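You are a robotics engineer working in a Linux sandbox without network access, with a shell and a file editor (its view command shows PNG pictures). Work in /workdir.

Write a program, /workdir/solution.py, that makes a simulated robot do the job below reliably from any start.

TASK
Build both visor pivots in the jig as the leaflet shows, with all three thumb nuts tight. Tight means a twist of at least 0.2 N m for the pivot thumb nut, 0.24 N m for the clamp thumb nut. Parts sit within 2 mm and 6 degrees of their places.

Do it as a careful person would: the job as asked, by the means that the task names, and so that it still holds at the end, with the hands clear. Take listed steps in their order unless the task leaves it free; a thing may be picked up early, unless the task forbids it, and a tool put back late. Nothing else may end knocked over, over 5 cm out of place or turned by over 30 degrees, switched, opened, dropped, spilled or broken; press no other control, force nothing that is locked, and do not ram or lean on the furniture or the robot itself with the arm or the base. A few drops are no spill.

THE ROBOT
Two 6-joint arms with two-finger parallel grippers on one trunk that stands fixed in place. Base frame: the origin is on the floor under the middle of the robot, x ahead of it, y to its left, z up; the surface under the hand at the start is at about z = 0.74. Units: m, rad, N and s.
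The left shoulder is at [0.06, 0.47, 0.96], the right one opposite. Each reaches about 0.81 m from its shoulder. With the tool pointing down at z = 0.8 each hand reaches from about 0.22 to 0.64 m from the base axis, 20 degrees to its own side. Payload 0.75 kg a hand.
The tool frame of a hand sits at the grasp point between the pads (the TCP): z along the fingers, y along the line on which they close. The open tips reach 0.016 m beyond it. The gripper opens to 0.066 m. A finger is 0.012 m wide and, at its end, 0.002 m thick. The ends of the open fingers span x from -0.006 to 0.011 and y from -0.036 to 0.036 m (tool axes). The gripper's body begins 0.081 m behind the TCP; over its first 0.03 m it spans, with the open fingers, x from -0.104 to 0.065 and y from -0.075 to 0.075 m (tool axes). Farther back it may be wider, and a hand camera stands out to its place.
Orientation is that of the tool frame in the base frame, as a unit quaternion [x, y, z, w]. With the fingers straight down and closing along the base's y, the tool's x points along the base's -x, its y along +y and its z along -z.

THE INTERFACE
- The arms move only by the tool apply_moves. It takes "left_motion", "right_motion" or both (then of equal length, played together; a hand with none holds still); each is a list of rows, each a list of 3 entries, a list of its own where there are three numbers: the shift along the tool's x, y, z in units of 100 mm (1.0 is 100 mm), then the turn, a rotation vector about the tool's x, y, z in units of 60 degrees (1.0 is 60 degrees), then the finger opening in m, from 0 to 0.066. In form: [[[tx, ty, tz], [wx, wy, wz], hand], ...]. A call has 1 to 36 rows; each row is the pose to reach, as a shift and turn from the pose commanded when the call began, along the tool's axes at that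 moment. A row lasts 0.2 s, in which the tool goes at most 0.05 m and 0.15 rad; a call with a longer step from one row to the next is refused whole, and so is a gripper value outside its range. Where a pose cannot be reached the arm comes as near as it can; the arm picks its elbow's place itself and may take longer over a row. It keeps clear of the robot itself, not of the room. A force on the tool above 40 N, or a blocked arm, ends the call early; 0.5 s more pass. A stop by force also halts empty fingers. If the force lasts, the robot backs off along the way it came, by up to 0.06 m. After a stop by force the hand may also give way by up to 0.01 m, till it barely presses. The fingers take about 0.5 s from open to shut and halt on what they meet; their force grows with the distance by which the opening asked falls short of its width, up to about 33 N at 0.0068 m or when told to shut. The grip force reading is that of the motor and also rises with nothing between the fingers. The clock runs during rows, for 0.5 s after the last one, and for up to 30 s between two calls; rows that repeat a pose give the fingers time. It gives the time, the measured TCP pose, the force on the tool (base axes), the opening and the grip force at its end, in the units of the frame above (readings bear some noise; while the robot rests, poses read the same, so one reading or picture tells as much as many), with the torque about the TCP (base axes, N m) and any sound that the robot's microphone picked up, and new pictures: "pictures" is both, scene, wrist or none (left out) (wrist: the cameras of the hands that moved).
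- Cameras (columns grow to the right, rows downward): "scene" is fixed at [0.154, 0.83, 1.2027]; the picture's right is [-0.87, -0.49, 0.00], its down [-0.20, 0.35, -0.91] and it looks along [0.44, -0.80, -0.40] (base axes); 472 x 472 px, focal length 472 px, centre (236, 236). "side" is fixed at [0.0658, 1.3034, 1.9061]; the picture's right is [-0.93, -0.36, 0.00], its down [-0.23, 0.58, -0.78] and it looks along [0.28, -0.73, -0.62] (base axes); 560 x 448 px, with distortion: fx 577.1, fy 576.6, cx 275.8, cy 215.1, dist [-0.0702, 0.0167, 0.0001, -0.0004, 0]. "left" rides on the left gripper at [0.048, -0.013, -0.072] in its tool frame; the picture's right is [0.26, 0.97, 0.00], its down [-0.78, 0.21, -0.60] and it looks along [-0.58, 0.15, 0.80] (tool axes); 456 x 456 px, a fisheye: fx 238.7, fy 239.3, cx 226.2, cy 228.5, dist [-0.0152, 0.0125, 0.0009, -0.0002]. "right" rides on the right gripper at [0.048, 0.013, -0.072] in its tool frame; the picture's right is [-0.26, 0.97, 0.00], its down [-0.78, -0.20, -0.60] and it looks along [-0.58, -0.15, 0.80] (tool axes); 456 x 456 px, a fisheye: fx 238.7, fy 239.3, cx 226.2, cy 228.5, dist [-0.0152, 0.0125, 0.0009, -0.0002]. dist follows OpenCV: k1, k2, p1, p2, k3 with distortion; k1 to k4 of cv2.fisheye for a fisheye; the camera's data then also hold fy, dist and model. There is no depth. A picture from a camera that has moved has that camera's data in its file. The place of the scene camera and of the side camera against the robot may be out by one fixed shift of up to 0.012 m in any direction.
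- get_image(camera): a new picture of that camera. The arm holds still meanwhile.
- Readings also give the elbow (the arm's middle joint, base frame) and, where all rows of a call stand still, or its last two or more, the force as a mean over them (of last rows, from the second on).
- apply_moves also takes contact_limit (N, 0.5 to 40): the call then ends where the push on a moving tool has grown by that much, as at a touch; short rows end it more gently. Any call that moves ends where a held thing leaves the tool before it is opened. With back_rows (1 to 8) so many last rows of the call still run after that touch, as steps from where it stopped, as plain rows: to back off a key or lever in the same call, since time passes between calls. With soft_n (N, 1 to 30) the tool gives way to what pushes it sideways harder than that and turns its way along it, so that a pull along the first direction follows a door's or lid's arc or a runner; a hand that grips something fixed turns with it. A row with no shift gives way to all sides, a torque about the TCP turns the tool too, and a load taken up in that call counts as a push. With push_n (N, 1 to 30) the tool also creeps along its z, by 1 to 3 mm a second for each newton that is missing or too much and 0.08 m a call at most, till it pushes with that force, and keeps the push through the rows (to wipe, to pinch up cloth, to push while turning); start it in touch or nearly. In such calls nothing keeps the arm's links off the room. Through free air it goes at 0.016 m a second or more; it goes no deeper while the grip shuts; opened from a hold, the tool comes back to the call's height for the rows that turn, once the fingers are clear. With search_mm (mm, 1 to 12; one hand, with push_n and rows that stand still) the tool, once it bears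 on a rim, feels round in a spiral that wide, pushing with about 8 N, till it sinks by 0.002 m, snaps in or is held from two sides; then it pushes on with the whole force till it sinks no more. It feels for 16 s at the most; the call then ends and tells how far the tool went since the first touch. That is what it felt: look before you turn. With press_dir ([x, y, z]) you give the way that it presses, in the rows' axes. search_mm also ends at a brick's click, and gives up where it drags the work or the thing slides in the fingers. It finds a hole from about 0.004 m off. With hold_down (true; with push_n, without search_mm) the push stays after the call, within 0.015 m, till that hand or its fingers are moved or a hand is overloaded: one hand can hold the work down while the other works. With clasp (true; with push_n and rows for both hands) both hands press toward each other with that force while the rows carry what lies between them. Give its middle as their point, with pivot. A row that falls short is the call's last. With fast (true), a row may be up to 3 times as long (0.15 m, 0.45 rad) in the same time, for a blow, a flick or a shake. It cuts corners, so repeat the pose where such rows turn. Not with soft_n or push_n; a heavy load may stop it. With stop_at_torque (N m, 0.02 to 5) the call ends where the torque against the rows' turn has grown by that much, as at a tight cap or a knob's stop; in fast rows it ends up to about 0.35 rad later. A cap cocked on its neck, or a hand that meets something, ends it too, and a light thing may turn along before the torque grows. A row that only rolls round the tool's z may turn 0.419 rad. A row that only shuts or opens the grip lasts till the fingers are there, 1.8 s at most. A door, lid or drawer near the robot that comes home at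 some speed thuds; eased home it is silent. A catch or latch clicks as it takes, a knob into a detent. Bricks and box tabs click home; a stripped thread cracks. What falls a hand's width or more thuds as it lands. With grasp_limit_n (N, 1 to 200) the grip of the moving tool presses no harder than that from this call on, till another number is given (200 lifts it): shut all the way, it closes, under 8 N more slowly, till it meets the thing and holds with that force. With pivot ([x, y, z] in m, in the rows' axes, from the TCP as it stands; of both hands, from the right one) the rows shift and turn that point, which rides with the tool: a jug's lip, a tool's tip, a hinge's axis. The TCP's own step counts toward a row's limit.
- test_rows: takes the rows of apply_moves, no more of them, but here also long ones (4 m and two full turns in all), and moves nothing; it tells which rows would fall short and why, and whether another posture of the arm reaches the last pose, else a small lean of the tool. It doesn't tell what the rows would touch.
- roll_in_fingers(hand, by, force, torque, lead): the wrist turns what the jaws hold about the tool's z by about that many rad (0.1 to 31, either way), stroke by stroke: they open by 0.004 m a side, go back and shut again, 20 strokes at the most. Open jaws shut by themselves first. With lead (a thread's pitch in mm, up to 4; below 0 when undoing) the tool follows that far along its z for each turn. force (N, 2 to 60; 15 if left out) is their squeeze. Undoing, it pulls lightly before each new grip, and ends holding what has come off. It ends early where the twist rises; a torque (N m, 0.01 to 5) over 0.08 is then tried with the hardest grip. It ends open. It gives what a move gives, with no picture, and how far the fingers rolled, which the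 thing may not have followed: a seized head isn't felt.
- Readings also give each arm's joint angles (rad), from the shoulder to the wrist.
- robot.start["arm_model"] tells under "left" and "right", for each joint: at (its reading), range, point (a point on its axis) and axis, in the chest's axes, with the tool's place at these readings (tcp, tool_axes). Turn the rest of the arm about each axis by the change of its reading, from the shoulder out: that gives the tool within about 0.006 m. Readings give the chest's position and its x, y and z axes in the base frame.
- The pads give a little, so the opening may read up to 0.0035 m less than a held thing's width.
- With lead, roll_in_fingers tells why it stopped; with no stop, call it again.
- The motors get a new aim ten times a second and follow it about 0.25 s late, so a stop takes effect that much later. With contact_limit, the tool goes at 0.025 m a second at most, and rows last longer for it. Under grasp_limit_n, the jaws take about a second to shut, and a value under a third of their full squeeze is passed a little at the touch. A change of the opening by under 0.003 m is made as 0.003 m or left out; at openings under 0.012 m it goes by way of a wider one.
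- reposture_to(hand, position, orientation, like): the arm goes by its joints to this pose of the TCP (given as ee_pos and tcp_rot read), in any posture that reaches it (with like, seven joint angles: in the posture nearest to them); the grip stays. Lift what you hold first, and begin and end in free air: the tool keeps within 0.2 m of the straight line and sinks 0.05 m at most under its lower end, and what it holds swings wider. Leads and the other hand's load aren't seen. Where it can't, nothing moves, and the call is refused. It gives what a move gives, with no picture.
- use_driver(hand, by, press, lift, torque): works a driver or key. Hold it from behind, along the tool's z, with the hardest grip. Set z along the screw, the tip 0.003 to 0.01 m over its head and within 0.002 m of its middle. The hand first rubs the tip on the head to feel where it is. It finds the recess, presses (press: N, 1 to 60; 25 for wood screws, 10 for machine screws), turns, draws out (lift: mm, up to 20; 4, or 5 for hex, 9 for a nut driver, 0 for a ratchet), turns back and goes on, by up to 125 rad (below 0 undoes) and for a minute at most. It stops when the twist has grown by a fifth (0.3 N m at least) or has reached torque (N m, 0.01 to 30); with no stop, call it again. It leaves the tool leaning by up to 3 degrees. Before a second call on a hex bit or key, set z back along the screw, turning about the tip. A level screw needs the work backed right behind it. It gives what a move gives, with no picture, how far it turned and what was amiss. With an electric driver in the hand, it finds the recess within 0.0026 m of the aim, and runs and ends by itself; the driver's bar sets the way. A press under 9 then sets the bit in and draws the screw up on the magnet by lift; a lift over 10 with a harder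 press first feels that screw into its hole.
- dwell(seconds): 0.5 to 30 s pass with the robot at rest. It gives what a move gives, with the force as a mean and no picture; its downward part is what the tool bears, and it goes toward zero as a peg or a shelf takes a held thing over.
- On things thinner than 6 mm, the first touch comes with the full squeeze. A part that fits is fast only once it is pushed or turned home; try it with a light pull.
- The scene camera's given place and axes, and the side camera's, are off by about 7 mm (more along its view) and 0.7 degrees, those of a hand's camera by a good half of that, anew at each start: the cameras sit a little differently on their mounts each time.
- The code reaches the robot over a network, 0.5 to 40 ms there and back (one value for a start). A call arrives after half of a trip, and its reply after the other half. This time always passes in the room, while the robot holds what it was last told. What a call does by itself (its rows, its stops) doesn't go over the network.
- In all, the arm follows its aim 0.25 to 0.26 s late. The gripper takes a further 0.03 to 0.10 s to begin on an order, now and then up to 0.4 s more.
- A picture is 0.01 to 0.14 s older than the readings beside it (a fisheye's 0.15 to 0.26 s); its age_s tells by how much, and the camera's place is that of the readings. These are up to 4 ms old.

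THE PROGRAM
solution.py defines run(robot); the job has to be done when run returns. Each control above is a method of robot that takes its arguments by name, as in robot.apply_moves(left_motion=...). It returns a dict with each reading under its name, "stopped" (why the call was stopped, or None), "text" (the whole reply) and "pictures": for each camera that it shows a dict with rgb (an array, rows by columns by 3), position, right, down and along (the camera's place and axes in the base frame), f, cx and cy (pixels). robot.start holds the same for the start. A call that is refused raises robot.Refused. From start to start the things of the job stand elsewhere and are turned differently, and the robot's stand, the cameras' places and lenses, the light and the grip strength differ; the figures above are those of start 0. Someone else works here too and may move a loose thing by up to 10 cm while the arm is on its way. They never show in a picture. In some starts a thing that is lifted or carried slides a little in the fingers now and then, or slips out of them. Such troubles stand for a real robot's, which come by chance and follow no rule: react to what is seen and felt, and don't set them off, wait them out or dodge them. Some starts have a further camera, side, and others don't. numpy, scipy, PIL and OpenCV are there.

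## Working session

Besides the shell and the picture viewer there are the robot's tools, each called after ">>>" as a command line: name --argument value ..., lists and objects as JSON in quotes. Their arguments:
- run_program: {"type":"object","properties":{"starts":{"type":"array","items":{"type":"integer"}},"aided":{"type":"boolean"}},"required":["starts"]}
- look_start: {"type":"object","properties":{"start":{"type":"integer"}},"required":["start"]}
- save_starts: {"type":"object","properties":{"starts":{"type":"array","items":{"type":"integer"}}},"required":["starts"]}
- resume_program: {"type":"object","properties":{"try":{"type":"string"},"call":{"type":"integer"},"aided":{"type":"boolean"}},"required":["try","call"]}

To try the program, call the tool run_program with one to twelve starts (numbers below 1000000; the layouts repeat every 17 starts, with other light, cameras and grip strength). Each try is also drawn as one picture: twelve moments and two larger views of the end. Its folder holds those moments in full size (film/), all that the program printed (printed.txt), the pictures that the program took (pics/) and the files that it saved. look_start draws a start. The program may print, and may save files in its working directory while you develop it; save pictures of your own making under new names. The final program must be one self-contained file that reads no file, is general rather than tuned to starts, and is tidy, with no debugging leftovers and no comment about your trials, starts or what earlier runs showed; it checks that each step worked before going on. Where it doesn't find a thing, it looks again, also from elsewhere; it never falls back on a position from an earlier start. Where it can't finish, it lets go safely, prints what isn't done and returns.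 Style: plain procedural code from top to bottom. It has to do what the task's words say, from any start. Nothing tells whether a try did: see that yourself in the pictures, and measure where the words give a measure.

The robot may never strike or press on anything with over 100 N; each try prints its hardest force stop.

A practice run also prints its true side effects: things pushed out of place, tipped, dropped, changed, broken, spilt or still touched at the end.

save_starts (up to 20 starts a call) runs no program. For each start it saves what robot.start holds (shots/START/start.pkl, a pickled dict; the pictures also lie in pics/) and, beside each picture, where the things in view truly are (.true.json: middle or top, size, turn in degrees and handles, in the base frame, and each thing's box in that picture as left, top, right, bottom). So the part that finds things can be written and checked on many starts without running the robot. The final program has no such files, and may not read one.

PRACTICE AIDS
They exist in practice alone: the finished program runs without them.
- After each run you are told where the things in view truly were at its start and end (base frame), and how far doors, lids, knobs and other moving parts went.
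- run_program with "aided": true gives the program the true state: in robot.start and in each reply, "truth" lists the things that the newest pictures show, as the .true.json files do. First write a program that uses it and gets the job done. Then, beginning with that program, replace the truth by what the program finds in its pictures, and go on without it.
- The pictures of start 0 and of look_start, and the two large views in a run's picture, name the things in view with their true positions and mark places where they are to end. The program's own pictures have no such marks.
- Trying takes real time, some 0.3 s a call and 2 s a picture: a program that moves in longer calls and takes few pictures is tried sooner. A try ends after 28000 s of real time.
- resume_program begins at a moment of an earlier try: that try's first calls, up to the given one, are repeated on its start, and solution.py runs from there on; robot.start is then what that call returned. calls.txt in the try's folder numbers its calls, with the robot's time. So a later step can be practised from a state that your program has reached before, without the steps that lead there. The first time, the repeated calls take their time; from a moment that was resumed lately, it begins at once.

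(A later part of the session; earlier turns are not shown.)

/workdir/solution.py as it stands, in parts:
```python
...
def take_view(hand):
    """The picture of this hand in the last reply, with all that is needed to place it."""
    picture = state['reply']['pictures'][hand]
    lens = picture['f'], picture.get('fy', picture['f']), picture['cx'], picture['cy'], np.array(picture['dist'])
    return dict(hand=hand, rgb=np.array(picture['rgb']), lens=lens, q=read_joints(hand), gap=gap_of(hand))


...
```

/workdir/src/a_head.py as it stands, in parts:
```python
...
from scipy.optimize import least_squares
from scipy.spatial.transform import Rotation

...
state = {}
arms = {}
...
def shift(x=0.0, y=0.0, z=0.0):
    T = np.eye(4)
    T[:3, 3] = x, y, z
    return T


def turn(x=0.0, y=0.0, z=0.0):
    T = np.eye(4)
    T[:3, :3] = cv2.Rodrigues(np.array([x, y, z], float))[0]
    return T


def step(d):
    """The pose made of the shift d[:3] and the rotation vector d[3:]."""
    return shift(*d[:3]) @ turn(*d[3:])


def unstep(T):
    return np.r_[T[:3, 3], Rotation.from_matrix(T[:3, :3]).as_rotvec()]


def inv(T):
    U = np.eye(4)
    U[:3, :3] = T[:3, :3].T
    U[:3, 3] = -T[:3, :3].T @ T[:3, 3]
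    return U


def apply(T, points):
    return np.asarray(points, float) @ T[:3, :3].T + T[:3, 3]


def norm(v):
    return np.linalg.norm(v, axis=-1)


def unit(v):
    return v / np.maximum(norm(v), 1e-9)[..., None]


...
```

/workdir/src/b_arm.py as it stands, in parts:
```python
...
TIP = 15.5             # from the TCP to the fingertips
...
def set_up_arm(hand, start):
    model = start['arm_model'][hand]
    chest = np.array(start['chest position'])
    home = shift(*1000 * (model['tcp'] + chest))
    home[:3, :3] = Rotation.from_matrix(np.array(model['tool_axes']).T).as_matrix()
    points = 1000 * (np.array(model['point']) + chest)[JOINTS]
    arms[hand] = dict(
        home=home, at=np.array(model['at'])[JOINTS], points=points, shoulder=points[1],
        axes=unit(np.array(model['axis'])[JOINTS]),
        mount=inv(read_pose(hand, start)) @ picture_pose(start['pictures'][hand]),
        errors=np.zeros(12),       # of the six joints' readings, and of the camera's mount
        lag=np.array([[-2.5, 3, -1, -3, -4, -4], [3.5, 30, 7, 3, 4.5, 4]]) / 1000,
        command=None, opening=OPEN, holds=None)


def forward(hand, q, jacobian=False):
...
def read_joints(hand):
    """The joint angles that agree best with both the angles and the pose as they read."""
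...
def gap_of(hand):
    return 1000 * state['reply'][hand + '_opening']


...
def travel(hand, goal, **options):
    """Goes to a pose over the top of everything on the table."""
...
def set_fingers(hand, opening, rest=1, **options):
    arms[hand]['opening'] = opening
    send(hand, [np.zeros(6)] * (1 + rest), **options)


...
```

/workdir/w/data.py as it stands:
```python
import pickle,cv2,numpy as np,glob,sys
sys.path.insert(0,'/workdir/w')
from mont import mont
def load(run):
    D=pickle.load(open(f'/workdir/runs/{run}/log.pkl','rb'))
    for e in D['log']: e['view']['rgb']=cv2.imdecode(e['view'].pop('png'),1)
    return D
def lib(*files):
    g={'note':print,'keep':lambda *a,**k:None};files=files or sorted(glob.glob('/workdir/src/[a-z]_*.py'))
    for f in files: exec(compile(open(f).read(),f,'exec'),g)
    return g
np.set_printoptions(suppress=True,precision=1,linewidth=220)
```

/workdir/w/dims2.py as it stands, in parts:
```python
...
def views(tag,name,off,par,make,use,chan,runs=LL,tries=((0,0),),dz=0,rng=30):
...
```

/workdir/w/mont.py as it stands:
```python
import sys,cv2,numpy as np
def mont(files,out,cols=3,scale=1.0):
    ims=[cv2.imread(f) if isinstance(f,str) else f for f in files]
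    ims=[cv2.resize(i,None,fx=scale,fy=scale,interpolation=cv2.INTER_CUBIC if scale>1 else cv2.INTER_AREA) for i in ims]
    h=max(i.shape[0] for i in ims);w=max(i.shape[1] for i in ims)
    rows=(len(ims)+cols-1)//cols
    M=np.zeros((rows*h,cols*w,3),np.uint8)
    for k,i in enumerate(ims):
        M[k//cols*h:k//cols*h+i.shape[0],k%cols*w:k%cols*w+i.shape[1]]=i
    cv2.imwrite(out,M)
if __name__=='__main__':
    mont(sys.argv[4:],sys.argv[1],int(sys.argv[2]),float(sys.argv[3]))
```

```bash
cd /workdir; grep -h -A1 "^\[.*\[\[" runs/008*/dbg.txt | grep -v '^--' | cut -c1-70 | paste - - | head -12; grep -h ">\|no view" runs/008*/dbg.txt | head; python - <<'E'
import sys;sys.path.insert(0,'w')
from data import *
ims=[]
for r in sorted(glob.glob('runs/008_*')):
    D=load(r[5:])
    for tag in ('ratchet wheel','pivot thumb nut'):
        ims+=[e['view']['rgb'][80:220,165:305,::-1] for e in D['log'] if e['tag']==tag]
mont(ims,'w/a.png',8,1.3)
E
```

```text
[31 84s] [[-1.6  5.3 -1.  -0.8 -3.  -2.9]	 [ 2.  32.6  9.   0.5  2.6  3.7]]
[59 168s] [[-2.7  4.5 -0.8 -2.4 -3.6 -3.1]	 [ 3.1 41.2  9.2  2.2  3.4  3. ]]
[32 92s] [[-2.1  2.7 -0.2 -1.4 -4.8 -3.5]	 [ 1.5 39.1 12.7  1.9  4.   2.9]]
[62 179s] [[-2.   6.  -0.9 -1.6 -6.1 -2.8]	 [ 2.8 34.5 14.5  1.9  4.8  1.1]]
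[33 94s] [[-2.1  2.9 -2.1 -3.2 -6.9 -1.1]	 [ 5.2 29.7 13.7  2.   7.   4.3]]
[59 167s] [[-3.8  3.   0.4  0.2 -6.1 -3.6]	 [ 2.4 37.2 15.3  1.4  2.1  2. ]]
[28 76s] [[-1.9  2.5  0.4 -3.4 -2.7 -4.1]	 [ 2.4 33.  11.8  0.4  2.1  6.2]]
[63 179s] [[ -3.7 -11.4  -1.9  -3.   -3.3  -2.9]	 [  5.   39.7   9.1   0.9   4.1   5.1]]
[30 85s] [[-2.6  4.2 -0.2 -2.2 -4.4 -1.4]	 [ 1.1 32.1  9.9  2.   3.   2.1]]
[57 159s] [[-1.3  8.3 -2.2 -1.7 -5.2 -2.9]	 [ 2.5 41.8 16.   1.9  4.1  2.8]]
[32 88s] [[-3.6  1.9  1.1 -1.4 -2.7 -6.3]	 [ 1.1 34.6  8.5  4.1  3.2  2.3]]
[61 172s] [[-2.7  5.  -0.1 -0.7 -3.3 -3.9]	 [ 1.6 33.9  6.8  3.3  4.   0.9]]
[13 25s] no view 0
[40 102s] no view -2.4
[40 102s] no view 0
[40 102s] no view 1.2
[58 164s] no view spindle thumb nut
[30 85s] no view scrap tray
[60 172s] no view spindle thumb nut
[60 172s] no view clamp flange
[60 172s] no view new pad
[13 25s] no view 0
```

View /workdir/w/a.png

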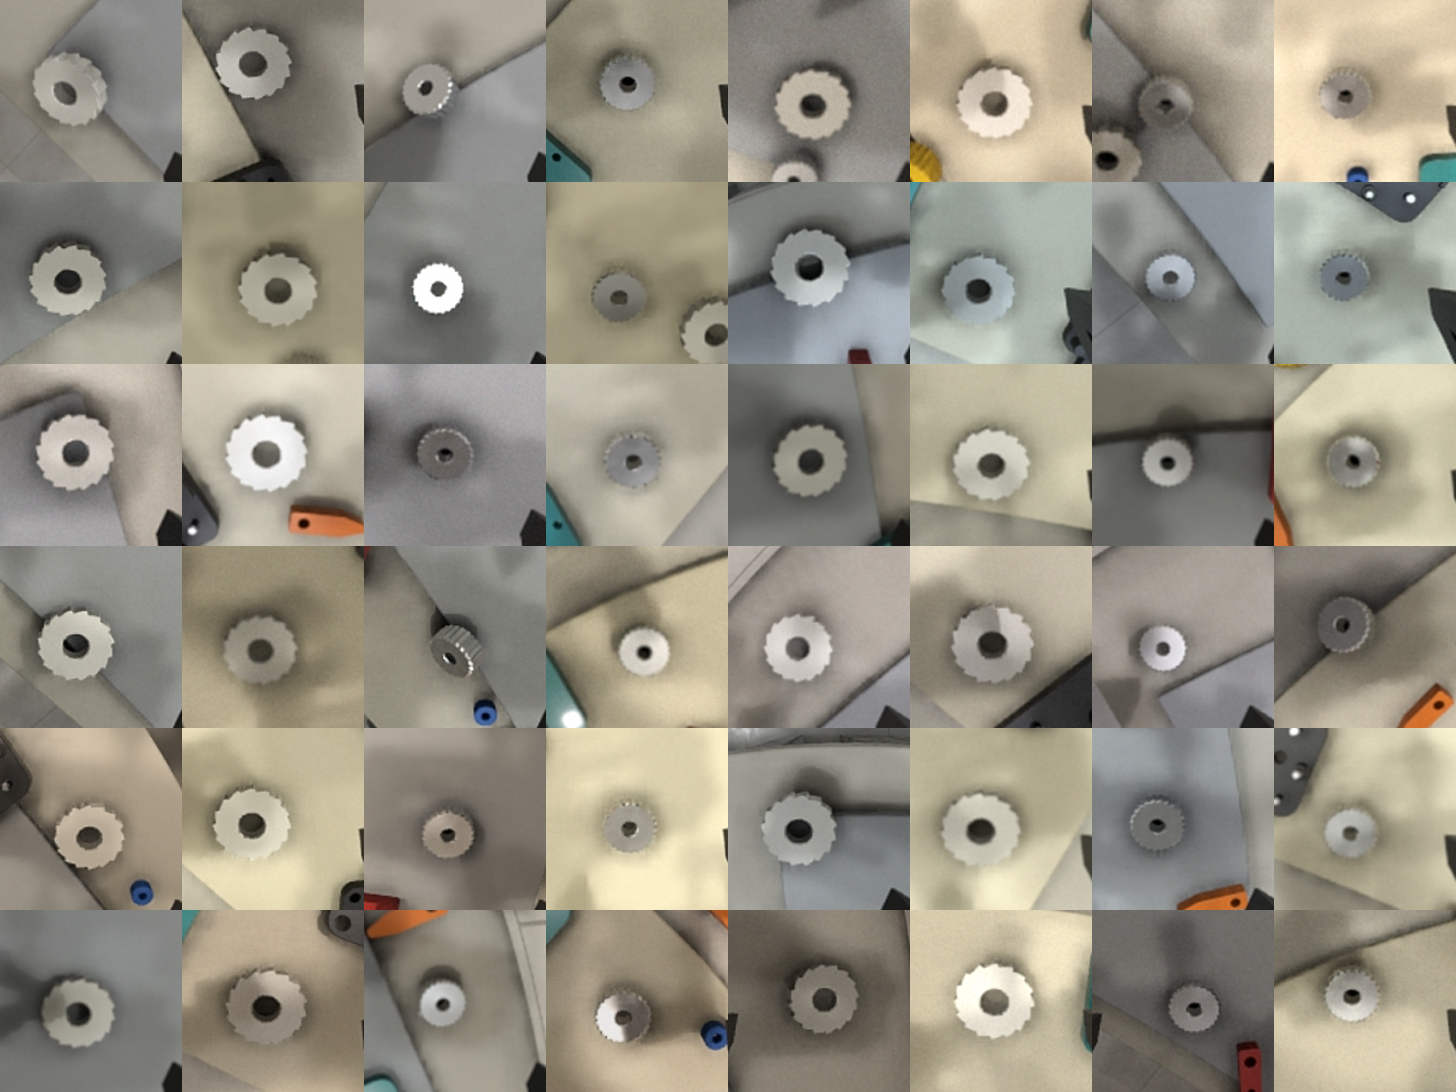

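```bash
cd /workdir; sed -i 's/\[\[-2.5, 3, -1, -3, -4, -4\], \[3.5, 30, 7, 3, 4.5, 4\]\]/[[-2.5, 4, -0.5, -2, -4, -3], [2.8, 35, 11, 2, 4, 3]]/' src/b_arm.py
sed -i 's/^from scipy.spatial.transform import Rotation/from scipy.spatial import ConvexHull\nfrom scipy.spatial.transform import Rotation/' src/a_head.py
cat > src/c_cam.py <<'E'


# ---------------------------------------------------------------- shapes

def circle(x, y, radius, count=20):
    angles = (np.arange(count) + 0.5) * 2 * np.pi / count
    return np.c_[np.cos(angles), np.sin(angles)] * radius / np.cos(np.pi / count) + [x, y]


def box(x0, x1, y0, y1):
    return np.array([[x1, y1], [x0, y1], [x0, y0], [x1, y0]], float)


def rounded(corners, radius):
    corners, points = np.array(corners, float), []
    for before, corner, after in zip(np.roll(corners, 1, 0), corners, np.roll(corners, -1, 0)):
        a, b = unit(corner - before), unit(after - corner)
        bend = np.arccos(a @ b)
        centre = corner - a * radius * np.tan(bend / 2) + radius * np.array([-a[1], a[0]])
        angles = np.arctan2(-a[0], a[1]) + bend * np.linspace(0, 1, 5)
        points += list(centre + radius * np.c_[np.cos(angles), np.sin(angles)])
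    return np.array(points)


def solid(corners):
    """A convex body as its planes: rows (n, d) with n.p + d <= 0 inside."""
    return np.unique(ConvexHull(corners).equations.round(5), axis=0)


def depth_in(planes, points):
    """How far points lie inside a convex body (below zero: outside)."""
    return -(points @ planes[:, :3].T + planes[:, 3]).max(-1)


def blocked(planes, points, eye):
    """Which of the sight lines from points to the eye pass through a convex body."""
    room = -(points @ planes[:, :3].T + planes[:, 3] + 0.15)
    rate = (eye - points) @ planes[:, :3].T
    t = room / np.where(abs(rate) < 1e-9, 1e-9, rate)
    return np.where(rate < 0, t, 0).max(1).clip(0) < np.where(rate >= 0, t, 1).min(1).clip(None, 1)


def shape(prisms, holes=(), spacing=1.5, tint=(0, 0, 0), **facts):
    """A thing made of upright convex prisms (outline, bottom, top, weight of its edges) with holes (x, y, radius).

    Each point on its edges is a row: place, tangent, the normals of its two faces, weight, only as an outline."""
    corners = [np.r_[np.c_[o, np.full(len(o), z0)], np.c_[o, np.full(len(o), z1)]] for o, z0, z1, _ in prisms]
    solids, up, rows = [solid(c) for c in corners], np.array([0, 0, 1.0]), []
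    for outline, z0, z1, weight in prisms:
        ring = np.c_[outline, np.zeros(len(outline))]
        sides = np.roll(ring, -1, 0) - ring
        outward = np.cross(unit(sides), up)
        for j, (corner, side) in enumerate(zip(ring, sides)):
            count = max(1, round(norm(side) / spacing))
            for k in (np.arange(count) + 0.5) / count:
                rows.append(np.r_[corner + side * k + up * z1, unit(side), outward[j], up, weight, 0])
                rows.append(np.r_[corner + side * k + up * z0, unit(side), outward[j], -up, weight / 2, 0])
            for z in np.arange(z0 + 1, z1, spacing):
                rows.append(np.r_[corner + up * z, up, outward[j], outward[j - 1], weight,
                                  outward[j] @ outward[j - 1] > 0.75])
    rows = np.array([row for row in rows if row[12] > 0])
    for planes in solids:
        for sign in (0.3, -0.3):
            rows = rows[depth_in(planes, rows[:, :3] + sign * unit(rows[:, 6:9] - rows[:, 9:12])) < 0.15]
    for x, y, radius in holes:
        for rim in circle(0, 0, 1, 14):
            rim = unit(np.r_[rim, 0])
            for z, face in ((prisms[0][2], up), (prisms[0][1], -up)):
                rows = np.r_[rows, [np.r_[[x, y, z] + rim * radius, np.cross(rim, up), face, face, 1.5, 0]]]
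    corners = np.concatenate(corners)
    return dict(facts, solids=solids, edges=rows, corners=corners, tint=np.array(tint, float),
                height=prisms[0][2], middle=(corners.min(0) + corners.max(0)) / 2 * [1, 1, 0] + up * prisms[0][2] / 2,
                size=norm(np.ptp(corners[:, :2], axis=0)) / 2 / (1.414 if facts.get('round') else 1))


def post(x, y, radius, z0, z1, weight=1.0):
    return circle(x, y, radius, 12), z0, z1, weight


BODY = rounded([(60, 25), (-24, 28), (-24, -28), (60, -25)], 8)
SHAPES = dict(
    jig=shape([(box(-130, 130, -50, 50), 0, 16, 1), post(0, 0, 4, 16, 43, 0.7), post(37, -21, 2.8, 16, 22, 0.4),
               post(-37, 21, 2.8, 16, 22, 0.4), post(98, 2, 2.4, 16, 22, 0.4), post(-98, -2, 2.4, 16, 22, 0.4)],
              spacing=3),
    plate=shape([(BODY, 0, 7.5, 1), (rounded(box(-44, -18, -10, 10), 3), 0, 7.5, 1), post(0, 0, 6, 7.5, 16.6, 0),
                 post(0, 0, 3, 16.6, 36.3, 0.6), post(-17, 21, 3.4, 7.5, 17.3, 0.3), post(56, 0, 3.4, 7.5, 17.3, 0.3),
                 post(56, 0, 2, 17.3, 23.3, 0.3), post(30, -16, 2.95, 7.5, 15.1, 0.3),
                 post(50, -16, 1.9, 7.5, 15.1, 0.3), post(32, 2, 1.9, 7.5, 15.1, 0.3),
                 post(47, 16, 2.4, 7.5, 15.1, 0.3), (box(23, 34.5, 23.5, 25.6), 7.5, 11.5, 0)],
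                spacing=2, tint=(-1, -1, -1)),
    clamp=shape([(circle(0, 0, 15.8, 48), 0, 16, 1)], [(0, 0, 4.6)], tint=(1, 1, -2), round=True),
    pawl=shape([(np.array([(6.7, 5.9), (-20.4, 5.9), (-33.3, 2), (-33.3, -2), (-20.4, -5.9), (6.7, -5.9)]), 0, 9, 1)],
               [(0, 0, 2.86)], spacing=1.2, tint=(2, 0, -2)),
    buffer=shape([(circle(0, 0, 6.25, 28), 0, 8.5, 1)], [(0, 0, 2.4)], tint=(-2, 0, 2), round=True),
    catch=shape([(box(-8, 48, -6, 6), 0, 9, 1), (box(36, 48, -6, 6), 9, 15.5, 1)], [(0, 0, 3.2), (20, 0, 2.3)],
                tint=(2, -1, -1)),
    wheel=shape([(circle(0, 0, 17.8, 54), 0, 8.7, 1)], [(0, 0, 6.35)], round=True),
    cover=shape([(BODY, 0, 7.5, 1)], [(0, 0, 3.5), (56, 0, 2.35)], spacing=2, tint=(-2, 1, 1)),
    nut=shape([(circle(0, 0, 12.8, 44), 0, 11, 1)], [(0, 0, 3.6)], round=True),
    board=shape([(box(-125, 125, -120, 120), 0, 8, 1)], spacing=5))

# One finger, on the side of +y with its pad at y = 0: the blade and its root.
FINGER = [np.array([(x, y, z) for z, xs, ys in levels for x in xs for y in ys]) for levels in (
    [(TIP, (-1.5, 8.5), (0, 1.2)), (-38, (-19, 19), (4, 27))],
    [(-36, (-19, 20), (4, 28)), (-50, (-24, 29), (5, 42)), (-75, (-45, 20), (5, 60))])]


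# ---------------------------------------------------------------- cameras

def picture_pose(picture):
    T = shift(*1000 * np.array(picture['position']))
    T[:3, :3] = Rotation.from_matrix(np.transpose([picture['right'], picture['down'], picture['along']])).as_matrix()
    return T


def take_view(hand):
    """The picture of this hand in the last reply, with all that is needed to place it."""
    picture = state['reply']['pictures'][hand]
    lens = picture['f'], picture.get('fy', picture['f']), picture['cx'], picture['cy'], np.array(picture['dist'])
    return dict(hand=hand, rgb=np.array(picture['rgb']), lens=lens, q=read_joints(hand), gap=gap_of(hand))


def look_from(hand, goal):
    if not travel(hand, goal, rest=1, pictures='wrist'):
        set_fingers(hand, arms[hand]['opening'], pictures='wrist')
    return take_view(hand)


def mount(hand, errors=None):
    errors = arms[hand]['errors'] if errors is None else errors
    return shift(*errors[6:9]) @ arms[hand]['mount'] @ turn(*errors[9:])


def view_tool(view):
    return forward(view['hand'], view['q'] + arms[view['hand']]['errors'][:6])


def camera(view):
    return view_tool(view) @ mount(view['hand'])


def project(view, points):
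    """Pixels of points that are given in the camera's frame."""
    fx, fy, cx, cy, k = view['lens']
    r = np.maximum(np.hypot(points[..., 0], points[..., 1]), 1e-9)
    angle = np.arctan2(r, points[..., 2])
    scale = angle * np.polyval([k[3], k[2], k[1], k[0], 1], np.minimum(angle, 1.4) ** 2) / r
    return np.stack([fx * points[..., 0] * scale + cx, fy * points[..., 1] * scale + cy], -1)


def rays(view, pixels):
    """Directions, in the camera's frame, in which pixels look."""
    fx, fy, cx, cy, k = view['lens']
    xy = (np.asarray(pixels, float) - [cx, cy]) / [fx, fy]
    bent = angle = np.maximum(norm(xy), 1e-9)
    for _ in range(4):
        angle = bent / np.polyval([k[3], k[2], k[1], k[0], 1], angle ** 2)
    return np.concatenate([xy * (np.sin(angle) / bent)[..., None], np.cos(angle)[..., None]], -1)


def on_level(view, pixels, z):
    """Where pixels see the level z."""
    C = camera(view)
    directions = rays(view, pixels) @ C[:3, :3].T
    return C[:3, 3] + directions * ((z - C[2, 3]) / np.minimum(directions[..., 2:], -0.02))


def prepare(view):
    """Adds to a view which of its pixels see past the hand, and the strength and direction of its edges."""
    if 'free' in view:
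        return view
    rows, columns = view['rgb'].shape[:2]
    pixels = np.stack(np.meshgrid(np.arange(0.5, columns, 2), np.arange(0.5, rows, 2)), -1)
    M = mount(view['hand'])
    far = apply(M, 200 * rays(view, pixels.reshape(-1, 2)))
    hidden = (far[:, 2] < M[2, 3] + 35) | (norm(pixels - view['lens'][2:4]).ravel() > 250)
    for side in (1, -1):
        for piece in FINGER:
            hidden |= blocked(solid((piece + [0, view['gap'] / 2, 0]) * [1, side, 1]), far, M[:3, 3])
    hidden = np.pad(hidden.reshape(pixels.shape[:2])[1:-1, 1:-1], 1, constant_values=True).astype(np.uint8)
    margin = 7 if arms[view['hand']].get('calibrated') else 21
    hidden = cv2.resize(hidden, (columns, rows), interpolation=cv2.INTER_NEAREST)
    view['free'] = cv2.dilate(hidden, cv2.getStructuringElement(cv2.MORPH_ELLIPSE, (margin, margin))) == 0
    view['sharp'] = cv2.GaussianBlur(view['rgb'].astype(np.float32), (0, 0), 0.6)
    view['grain'] = edge_grain(view['sharp']) * view['free'][..., None]
    return view


def edge_grain(image):
    """For each pixel, (cos, sin) of twice the direction across its edge, as long as the edge is clear (0 to 1)."""
    image = cv2.GaussianBlur(image, (0, 0), 0.7)
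    level = cv2.GaussianBlur(image.mean(2), (0, 0), 3)[..., None] + 25
    gx, gy = (cv2.Sobel(image, -1, *d) / 8 / level for d in ((1, 0), (0, 1)))
    grain = np.dstack([(gx * gx - gy * gy).sum(2), (2 * gx * gy).sum(2)])
    return grain / (norm(grain)[..., None] + 0.04 ** 2)


def sample(image, pixels, how=cv2.INTER_LINEAR):
    pixels = pixels.astype(np.float32)
    return cv2.remap(image, pixels[..., 0], pixels[..., 1], how)


def is_free(view, pixels):
    rows, columns = view['free'].shape
    return view['free'][pixels[..., 1].clip(0, rows - 1).astype(int), pixels[..., 0].clip(0, columns - 1).astype(int)]


# ---------------------------------------------------------------- fitting shapes to pictures

def visible_edges(kind, T, view, others=(), C=None):
    """The rows of a shape's edges that a view shows, with a last column: +1 or -1 on its outline, else 0."""
    C = camera(view) if C is None else C
    eye, rows = apply(inv(T), C[:3, 3]), SHAPES[kind]['edges']
    first, second = (((eye - rows[:, :3]) * rows[:, k:k + 3]).sum(1) > 0 for k in (6, 9))
    outline = (first != second) * np.sign((np.cross(rows[:, 3:6], rows[:, :3] - eye)
                                           * (rows[:, 6:9] + rows[:, 9:12])).sum(1))
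    rows = np.c_[rows, outline][np.where(rows[:, 13] > 0, first != second, first | second)]
    for other, U in [(kind, T)] * (len(SHAPES[kind]['solids']) > 1) + list(others):
        points, eye = apply(inv(U) @ T, rows[:, :3]), apply(inv(U), C[:3, 3])
        rows = rows[~np.any([blocked(planes, points, eye) for planes in SHAPES[other]['solids']], 0)]
    return rows


def in_picture(rows, view, U):
    """Pixels of edge points and the directions across their edges; U is the shape's pose to the camera."""
    pixels = project(view, apply(U, rows[:, :3]))
    along = unit(project(view, apply(U, rows[:, :3] + 0.1 * rows[:, 3:6])) - pixels)
    return pixels, np.c_[along[:, 1], -along[:, 0]]


def slide(kind, poses, view, radius, others=(), blur=1.0):
    """Slides each pose over the picture to where its edges match best. Gives (score, pose), the best first."""
    grain = cv2.GaussianBlur(prepare(view)['grain'], (0, 0), blur)
    line = np.arange(-radius, radius + 0.1, max(1.0, blur))
    offsets = np.stack(np.meshgrid(line, line), -1).reshape(-1, 2)
    C, found = camera(view), []
    for T in poses:
        rows = visible_edges(kind, T, view, others, C)
        if len(rows) < 8:
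            continue
        pixels, n = in_picture(rows, view, inv(C) @ T)
        wanted = np.c_[n[:, 0] ** 2 - n[:, 1] ** 2, 2 * n[:, 0] * n[:, 1]] * rows[:, 12:13]
        scores = np.einsum('pok,pk->o', sample(grain, pixels[:, None] + offsets), wanted) / rows[:, 12].sum()
        middle = np.median(pixels, 0).clip(0, view['free'].shape[::-1])
        a, b = rays(view, [middle, middle + offsets[scores.argmax()]])
        found.append((scores.max(), C @ turn(*np.cross(a, b)) @ inv(C) @ T))
    return sorted(found, key=lambda pair: -pair[0])


def find_edges(kind, rows, view, U, reach):
    """For each edge point: its direction across, the pixel of the edge found within reach, and how clear that is."""
    pixels, n = in_picture(rows, view, U)
    line = np.arange(-reach - 1, reach + 1.01, 0.25)
    across = pixels[:, None] + line[:, None] * n[:, None]
    colours = sum(sample(view['sharp'], across + k * n[:, None, ::-1] * [1, -1], cv2.INTER_CUBIC) for k in (-0.6, 0.6))
    rise = (colours[:, 4:] - colours[:, :-4]) / (colours.mean((1, 2), keepdims=True) + 50)
    strength = norm(rise) * np.where(rise @ SHAPES[kind]['tint'] * rows[:, 14:15] > 0, 0.35, 1)
    line, middle = line[3:-3], strength[:, 1:-1]
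    merit = np.sqrt(middle) * (middle >= strength[:, 2:]) * (middle >= strength[:, :-2])
    merit = merit * np.exp(-0.5 * (line / reach) ** 2)
    best, each = merit.argmax(1), np.arange(len(rows))
    a, b, c = (strength[each, best + k] for k in range(3))
    found = pixels + n * (line[best] + 0.25 * (0.5 * (a - c) / np.minimum(a - 2 * b + c, -1e-9)).clip(-1, 1))[:, None]
    free = is_free(view, pixels)
    return n, found, (merit.max(1) > 0) * free * b * b / (b * b + 0.045 ** 2), free


def fit(kind, T, views, spread, others=(), prior=None, reaches=(3, 2, 2, 1.5)):
    """Fits a shape's pose to the edges in views. spread: how far the pose may lie from prior, along its own axes.

    Gives the pose, a score from 0 to 1, the share of its edges in sight, and the information on the pose."""
    prior = T if prior is None else prior
    cameras = [camera(prepare(view)) for view in views]
    firmness = np.diag(1 / np.square(spread))
    for reach in reaches:
        matches = []
        for view, C in zip(views, cameras):
            rows = visible_edges(kind, T, view, others, C)
            if len(rows):
                matches.append((view, inv(C), rows) + find_edges(kind, rows, view, inv(C) @ T, reach))
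        for _ in range(3):
            information, pull, sums = np.zeros((6, 6)), np.zeros(6), np.full(3, 1e-6)
            for view, W, rows, n, found, clear, free in matches:
                pixels = project(view, apply(W @ T, rows[:, :3]))
                miss = ((found - pixels) * n).sum(1)
                G = ((project(view, apply(W @ T, rows[:, :3] + 0.01 * np.eye(3)[:, None])) - pixels) * n).sum(2).T * 100
                J = np.c_[G, np.cross(rows[:, :3], G)]
                weight = rows[:, 12] * clear / (1 + (miss / (0.35 * reach)) ** 2) ** 2
                information += J.T @ (J * weight[:, None])
                pull += J.T @ (weight * miss)
                sums += rows[:, 12] @ np.c_[clear * np.exp(-miss ** 2), free, np.ones(len(rows))]
            T = T @ step(np.linalg.solve(information + firmness, pull - firmness @ unstep(inv(prior) @ T)))
    return dict(pose=T, score=sums[0] / max(sums[1], 15), seen=sums[1] / sums[2], information=information)
E
cat >> w/data.py <<'E'
NAMES={'pivot jig':'jig','back plate':'plate','ratchet wheel':'wheel','pawl':'pawl','buffer':'buffer','release catch':'catch','pivot cover':'cover','pivot thumb nut':'nut','clamp thumb nut':'clamp'}
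def draw(g,view,items,s=3,crop=True,pad=14,gam=.7,size=None):
    U=[]
    for kind,T in items:
        rows=g['visible_edges'](kind,T,view,[i for i in items if i[1] is not T]);u=g['project'](view,g['apply'](g['inv'](g['camera'](view))@T,rows[:,:3]));U.append(u)
    u=np.concatenate(U) if U else np.zeros((0,2))
    a,b=(np.maximum(U[0].min(0)-pad,0).astype(int),np.minimum(U[0].max(0)+pad,455).astype(int)) if crop else (np.zeros(2,int),np.array([456,456]))
    if (b-a).min()<5: a,b=np.zeros(2,int),np.array([456,456])
    if size: s=size/(b-a).max()
    im=cv2.resize(view['rgb'][a[1]:b[1],a[0]:b[0],::-1],None,fx=s,fy=s,interpolation=cv2.INTER_CUBIC);im=((im/255.)**gam*255).astype(np.uint8)
    fr=g['is_free'](g['prepare'](view),u)
    for p,f in zip((u-a+.5)*s-.5,fr): cv2.circle(im,(int(round(p[0])),int(round(p[1]))),1 if s>3.5 else 0,(255,0,255) if f else (0,255,0),-1)
    return im
def setup(g,D):
    g['state'].clear();g['arms'].clear()
    for h in ('left','right'): g['set_up_arm'](h,D['start'])
def truths(D):
    T={}
    for L in [D['start'].get('truth')]+[e['truth'] for e in D['log']]:
        for t in L or []:
            if not any(n==t['name'] and np.linalg.norm(np.array(c)-t['centre'])<.01 for n,c in T): T[t['name'],tuple(t['centre'])]=t
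    return list(T.values())
E
export OMP_NUM_THREADS=1 OPENBLAS_NUM_THREADS=1; python - <<'E'
import sys,time;sys.path.insert(0,'w')
from data import *
t=time.time();g=lib();print(time.time()-t,{k:len(v['edges']) for k,v in g['SHAPES'].items()})
D=load('008_start20');setup(g,D);ims=[]
jig=[t for t in truths(D) if t['name']=='pivot jig'][0];J=g['flat'](*np.array(jig['centre'][:2])*1e3,740,np.radians(jig['yaw']))
for e in D['log']:
    if e['tag'] not in('jig','high'):continue
    v=e['view'];t=time.time();g['prepare'](v);t1=time.time()
    s,T=g['slide']('jig',[J@g['turn'](z=a) for a in (-.06,0,.06)],v,40,blur=3)[0]
    s2,T=g['slide']('jig',[T@g['shift'](z=z)@g['turn'](z=a) for a in (-.03,0,.03) for z in (-10,0,10)],v,10,blur=2)[0];t2=time.time()
    f=g['fit']('jig',T,[v],[15,15,15,.06,.06,.06],reaches=(6,4,3,2,2,1.5))
    print('%.2f %.2f %.2f %.2f'%(s,s2,f['score'],f['seen']),g['unstep'](g['inv'](J)@f['pose'])*[1,1,1,57,57,57],'%.2f %.2f %.2f'%(t1-t,t2-t1,time.time()-t2))
    im=draw(g,v,[('jig',f['pose'])],1,False);im[cv2.morphologyEx(v['free'].astype(np.uint8),cv2.MORPH_GRADIENT,np.ones((2,2)))>0]=(0,255,255);ims.append(im)
mont(ims[:8],'w/a.png',4)
E
```

```text
0.3598344326019287 {'jig': 764, 'plate': 1004, 'clamp': 604, 'pawl': 232, 'buffer': 224, 'catch': 284, 'wheel': 460, 'cover': 410, 'nut': 424, 'board': 400}
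0.34 0.38 0.67 0.74 [12.   3.8  0.8  1.  -2.3  1.3] 0.08 0.05 0.02
0.28 0.34 0.58 0.81 [ 4.5 -3.7 -2.3 -1.4 -2.2  0.8] 0.08 0.05 0.02
0.28 0.33 0.51 0.88 [13.1 -7.   2.1 -0.  -1.6 -0.2] 0.08 0.05 0.02
0.29 0.36 0.64 0.80 [ 0.1  1.9 -5.2  1.8 -0.7  0.4] 0.07 0.05 0.02
0.24 0.28 0.61 0.72 [-0.3 -1.7  0.9 -2.1 -0.4 -1.2] 0.07 0.05 0.02
0.28 0.29 0.39 0.74 [ 6.5  5.3  1.2  1.5 -2.7  3.1] 0.08 0.06 0.02
0.29 0.40 0.71 0.92 [ 6.3  0.3  4.  -0.2 -2.1  0.3] 0.08 0.05 0.02
0.30 0.35 0.71 1.00 [ -7.3   3.3 -10.1   1.5   0.7  -0.7] 0.08 0.05 0.02
0.26 0.31 0.67 0.80 [-1.7  0.6 -3.5  0.9  2.1 -1.5] 0.09 0.06 0.02
0.29 0.35 0.55 0.72 [ 4.7  1.   3.4  1.4 -1.2 -2.3] 0.08 0.06 0.03
0.29 0.36 0.71 0.92 [-2.1 -6.5 -9.5  1.1  1.  -2. ] 0.09 0.04 0.02
0.23 0.25 0.34 0.69 [  5.9 -16.    9.1  -3.3  -0.9  -1.8] 0.08 0.05 0.02
0.33 0.39 0.51 0.87 [  2.3 -11.3  -5.7  -2.6   0.7  -3. ] 0.08 0.05 0.02
0.30 0.37 0.79 0.81 [ 0.3  3.4  3.7  2.2  2.5 -1.1] 0.07 0.06 0.02
```

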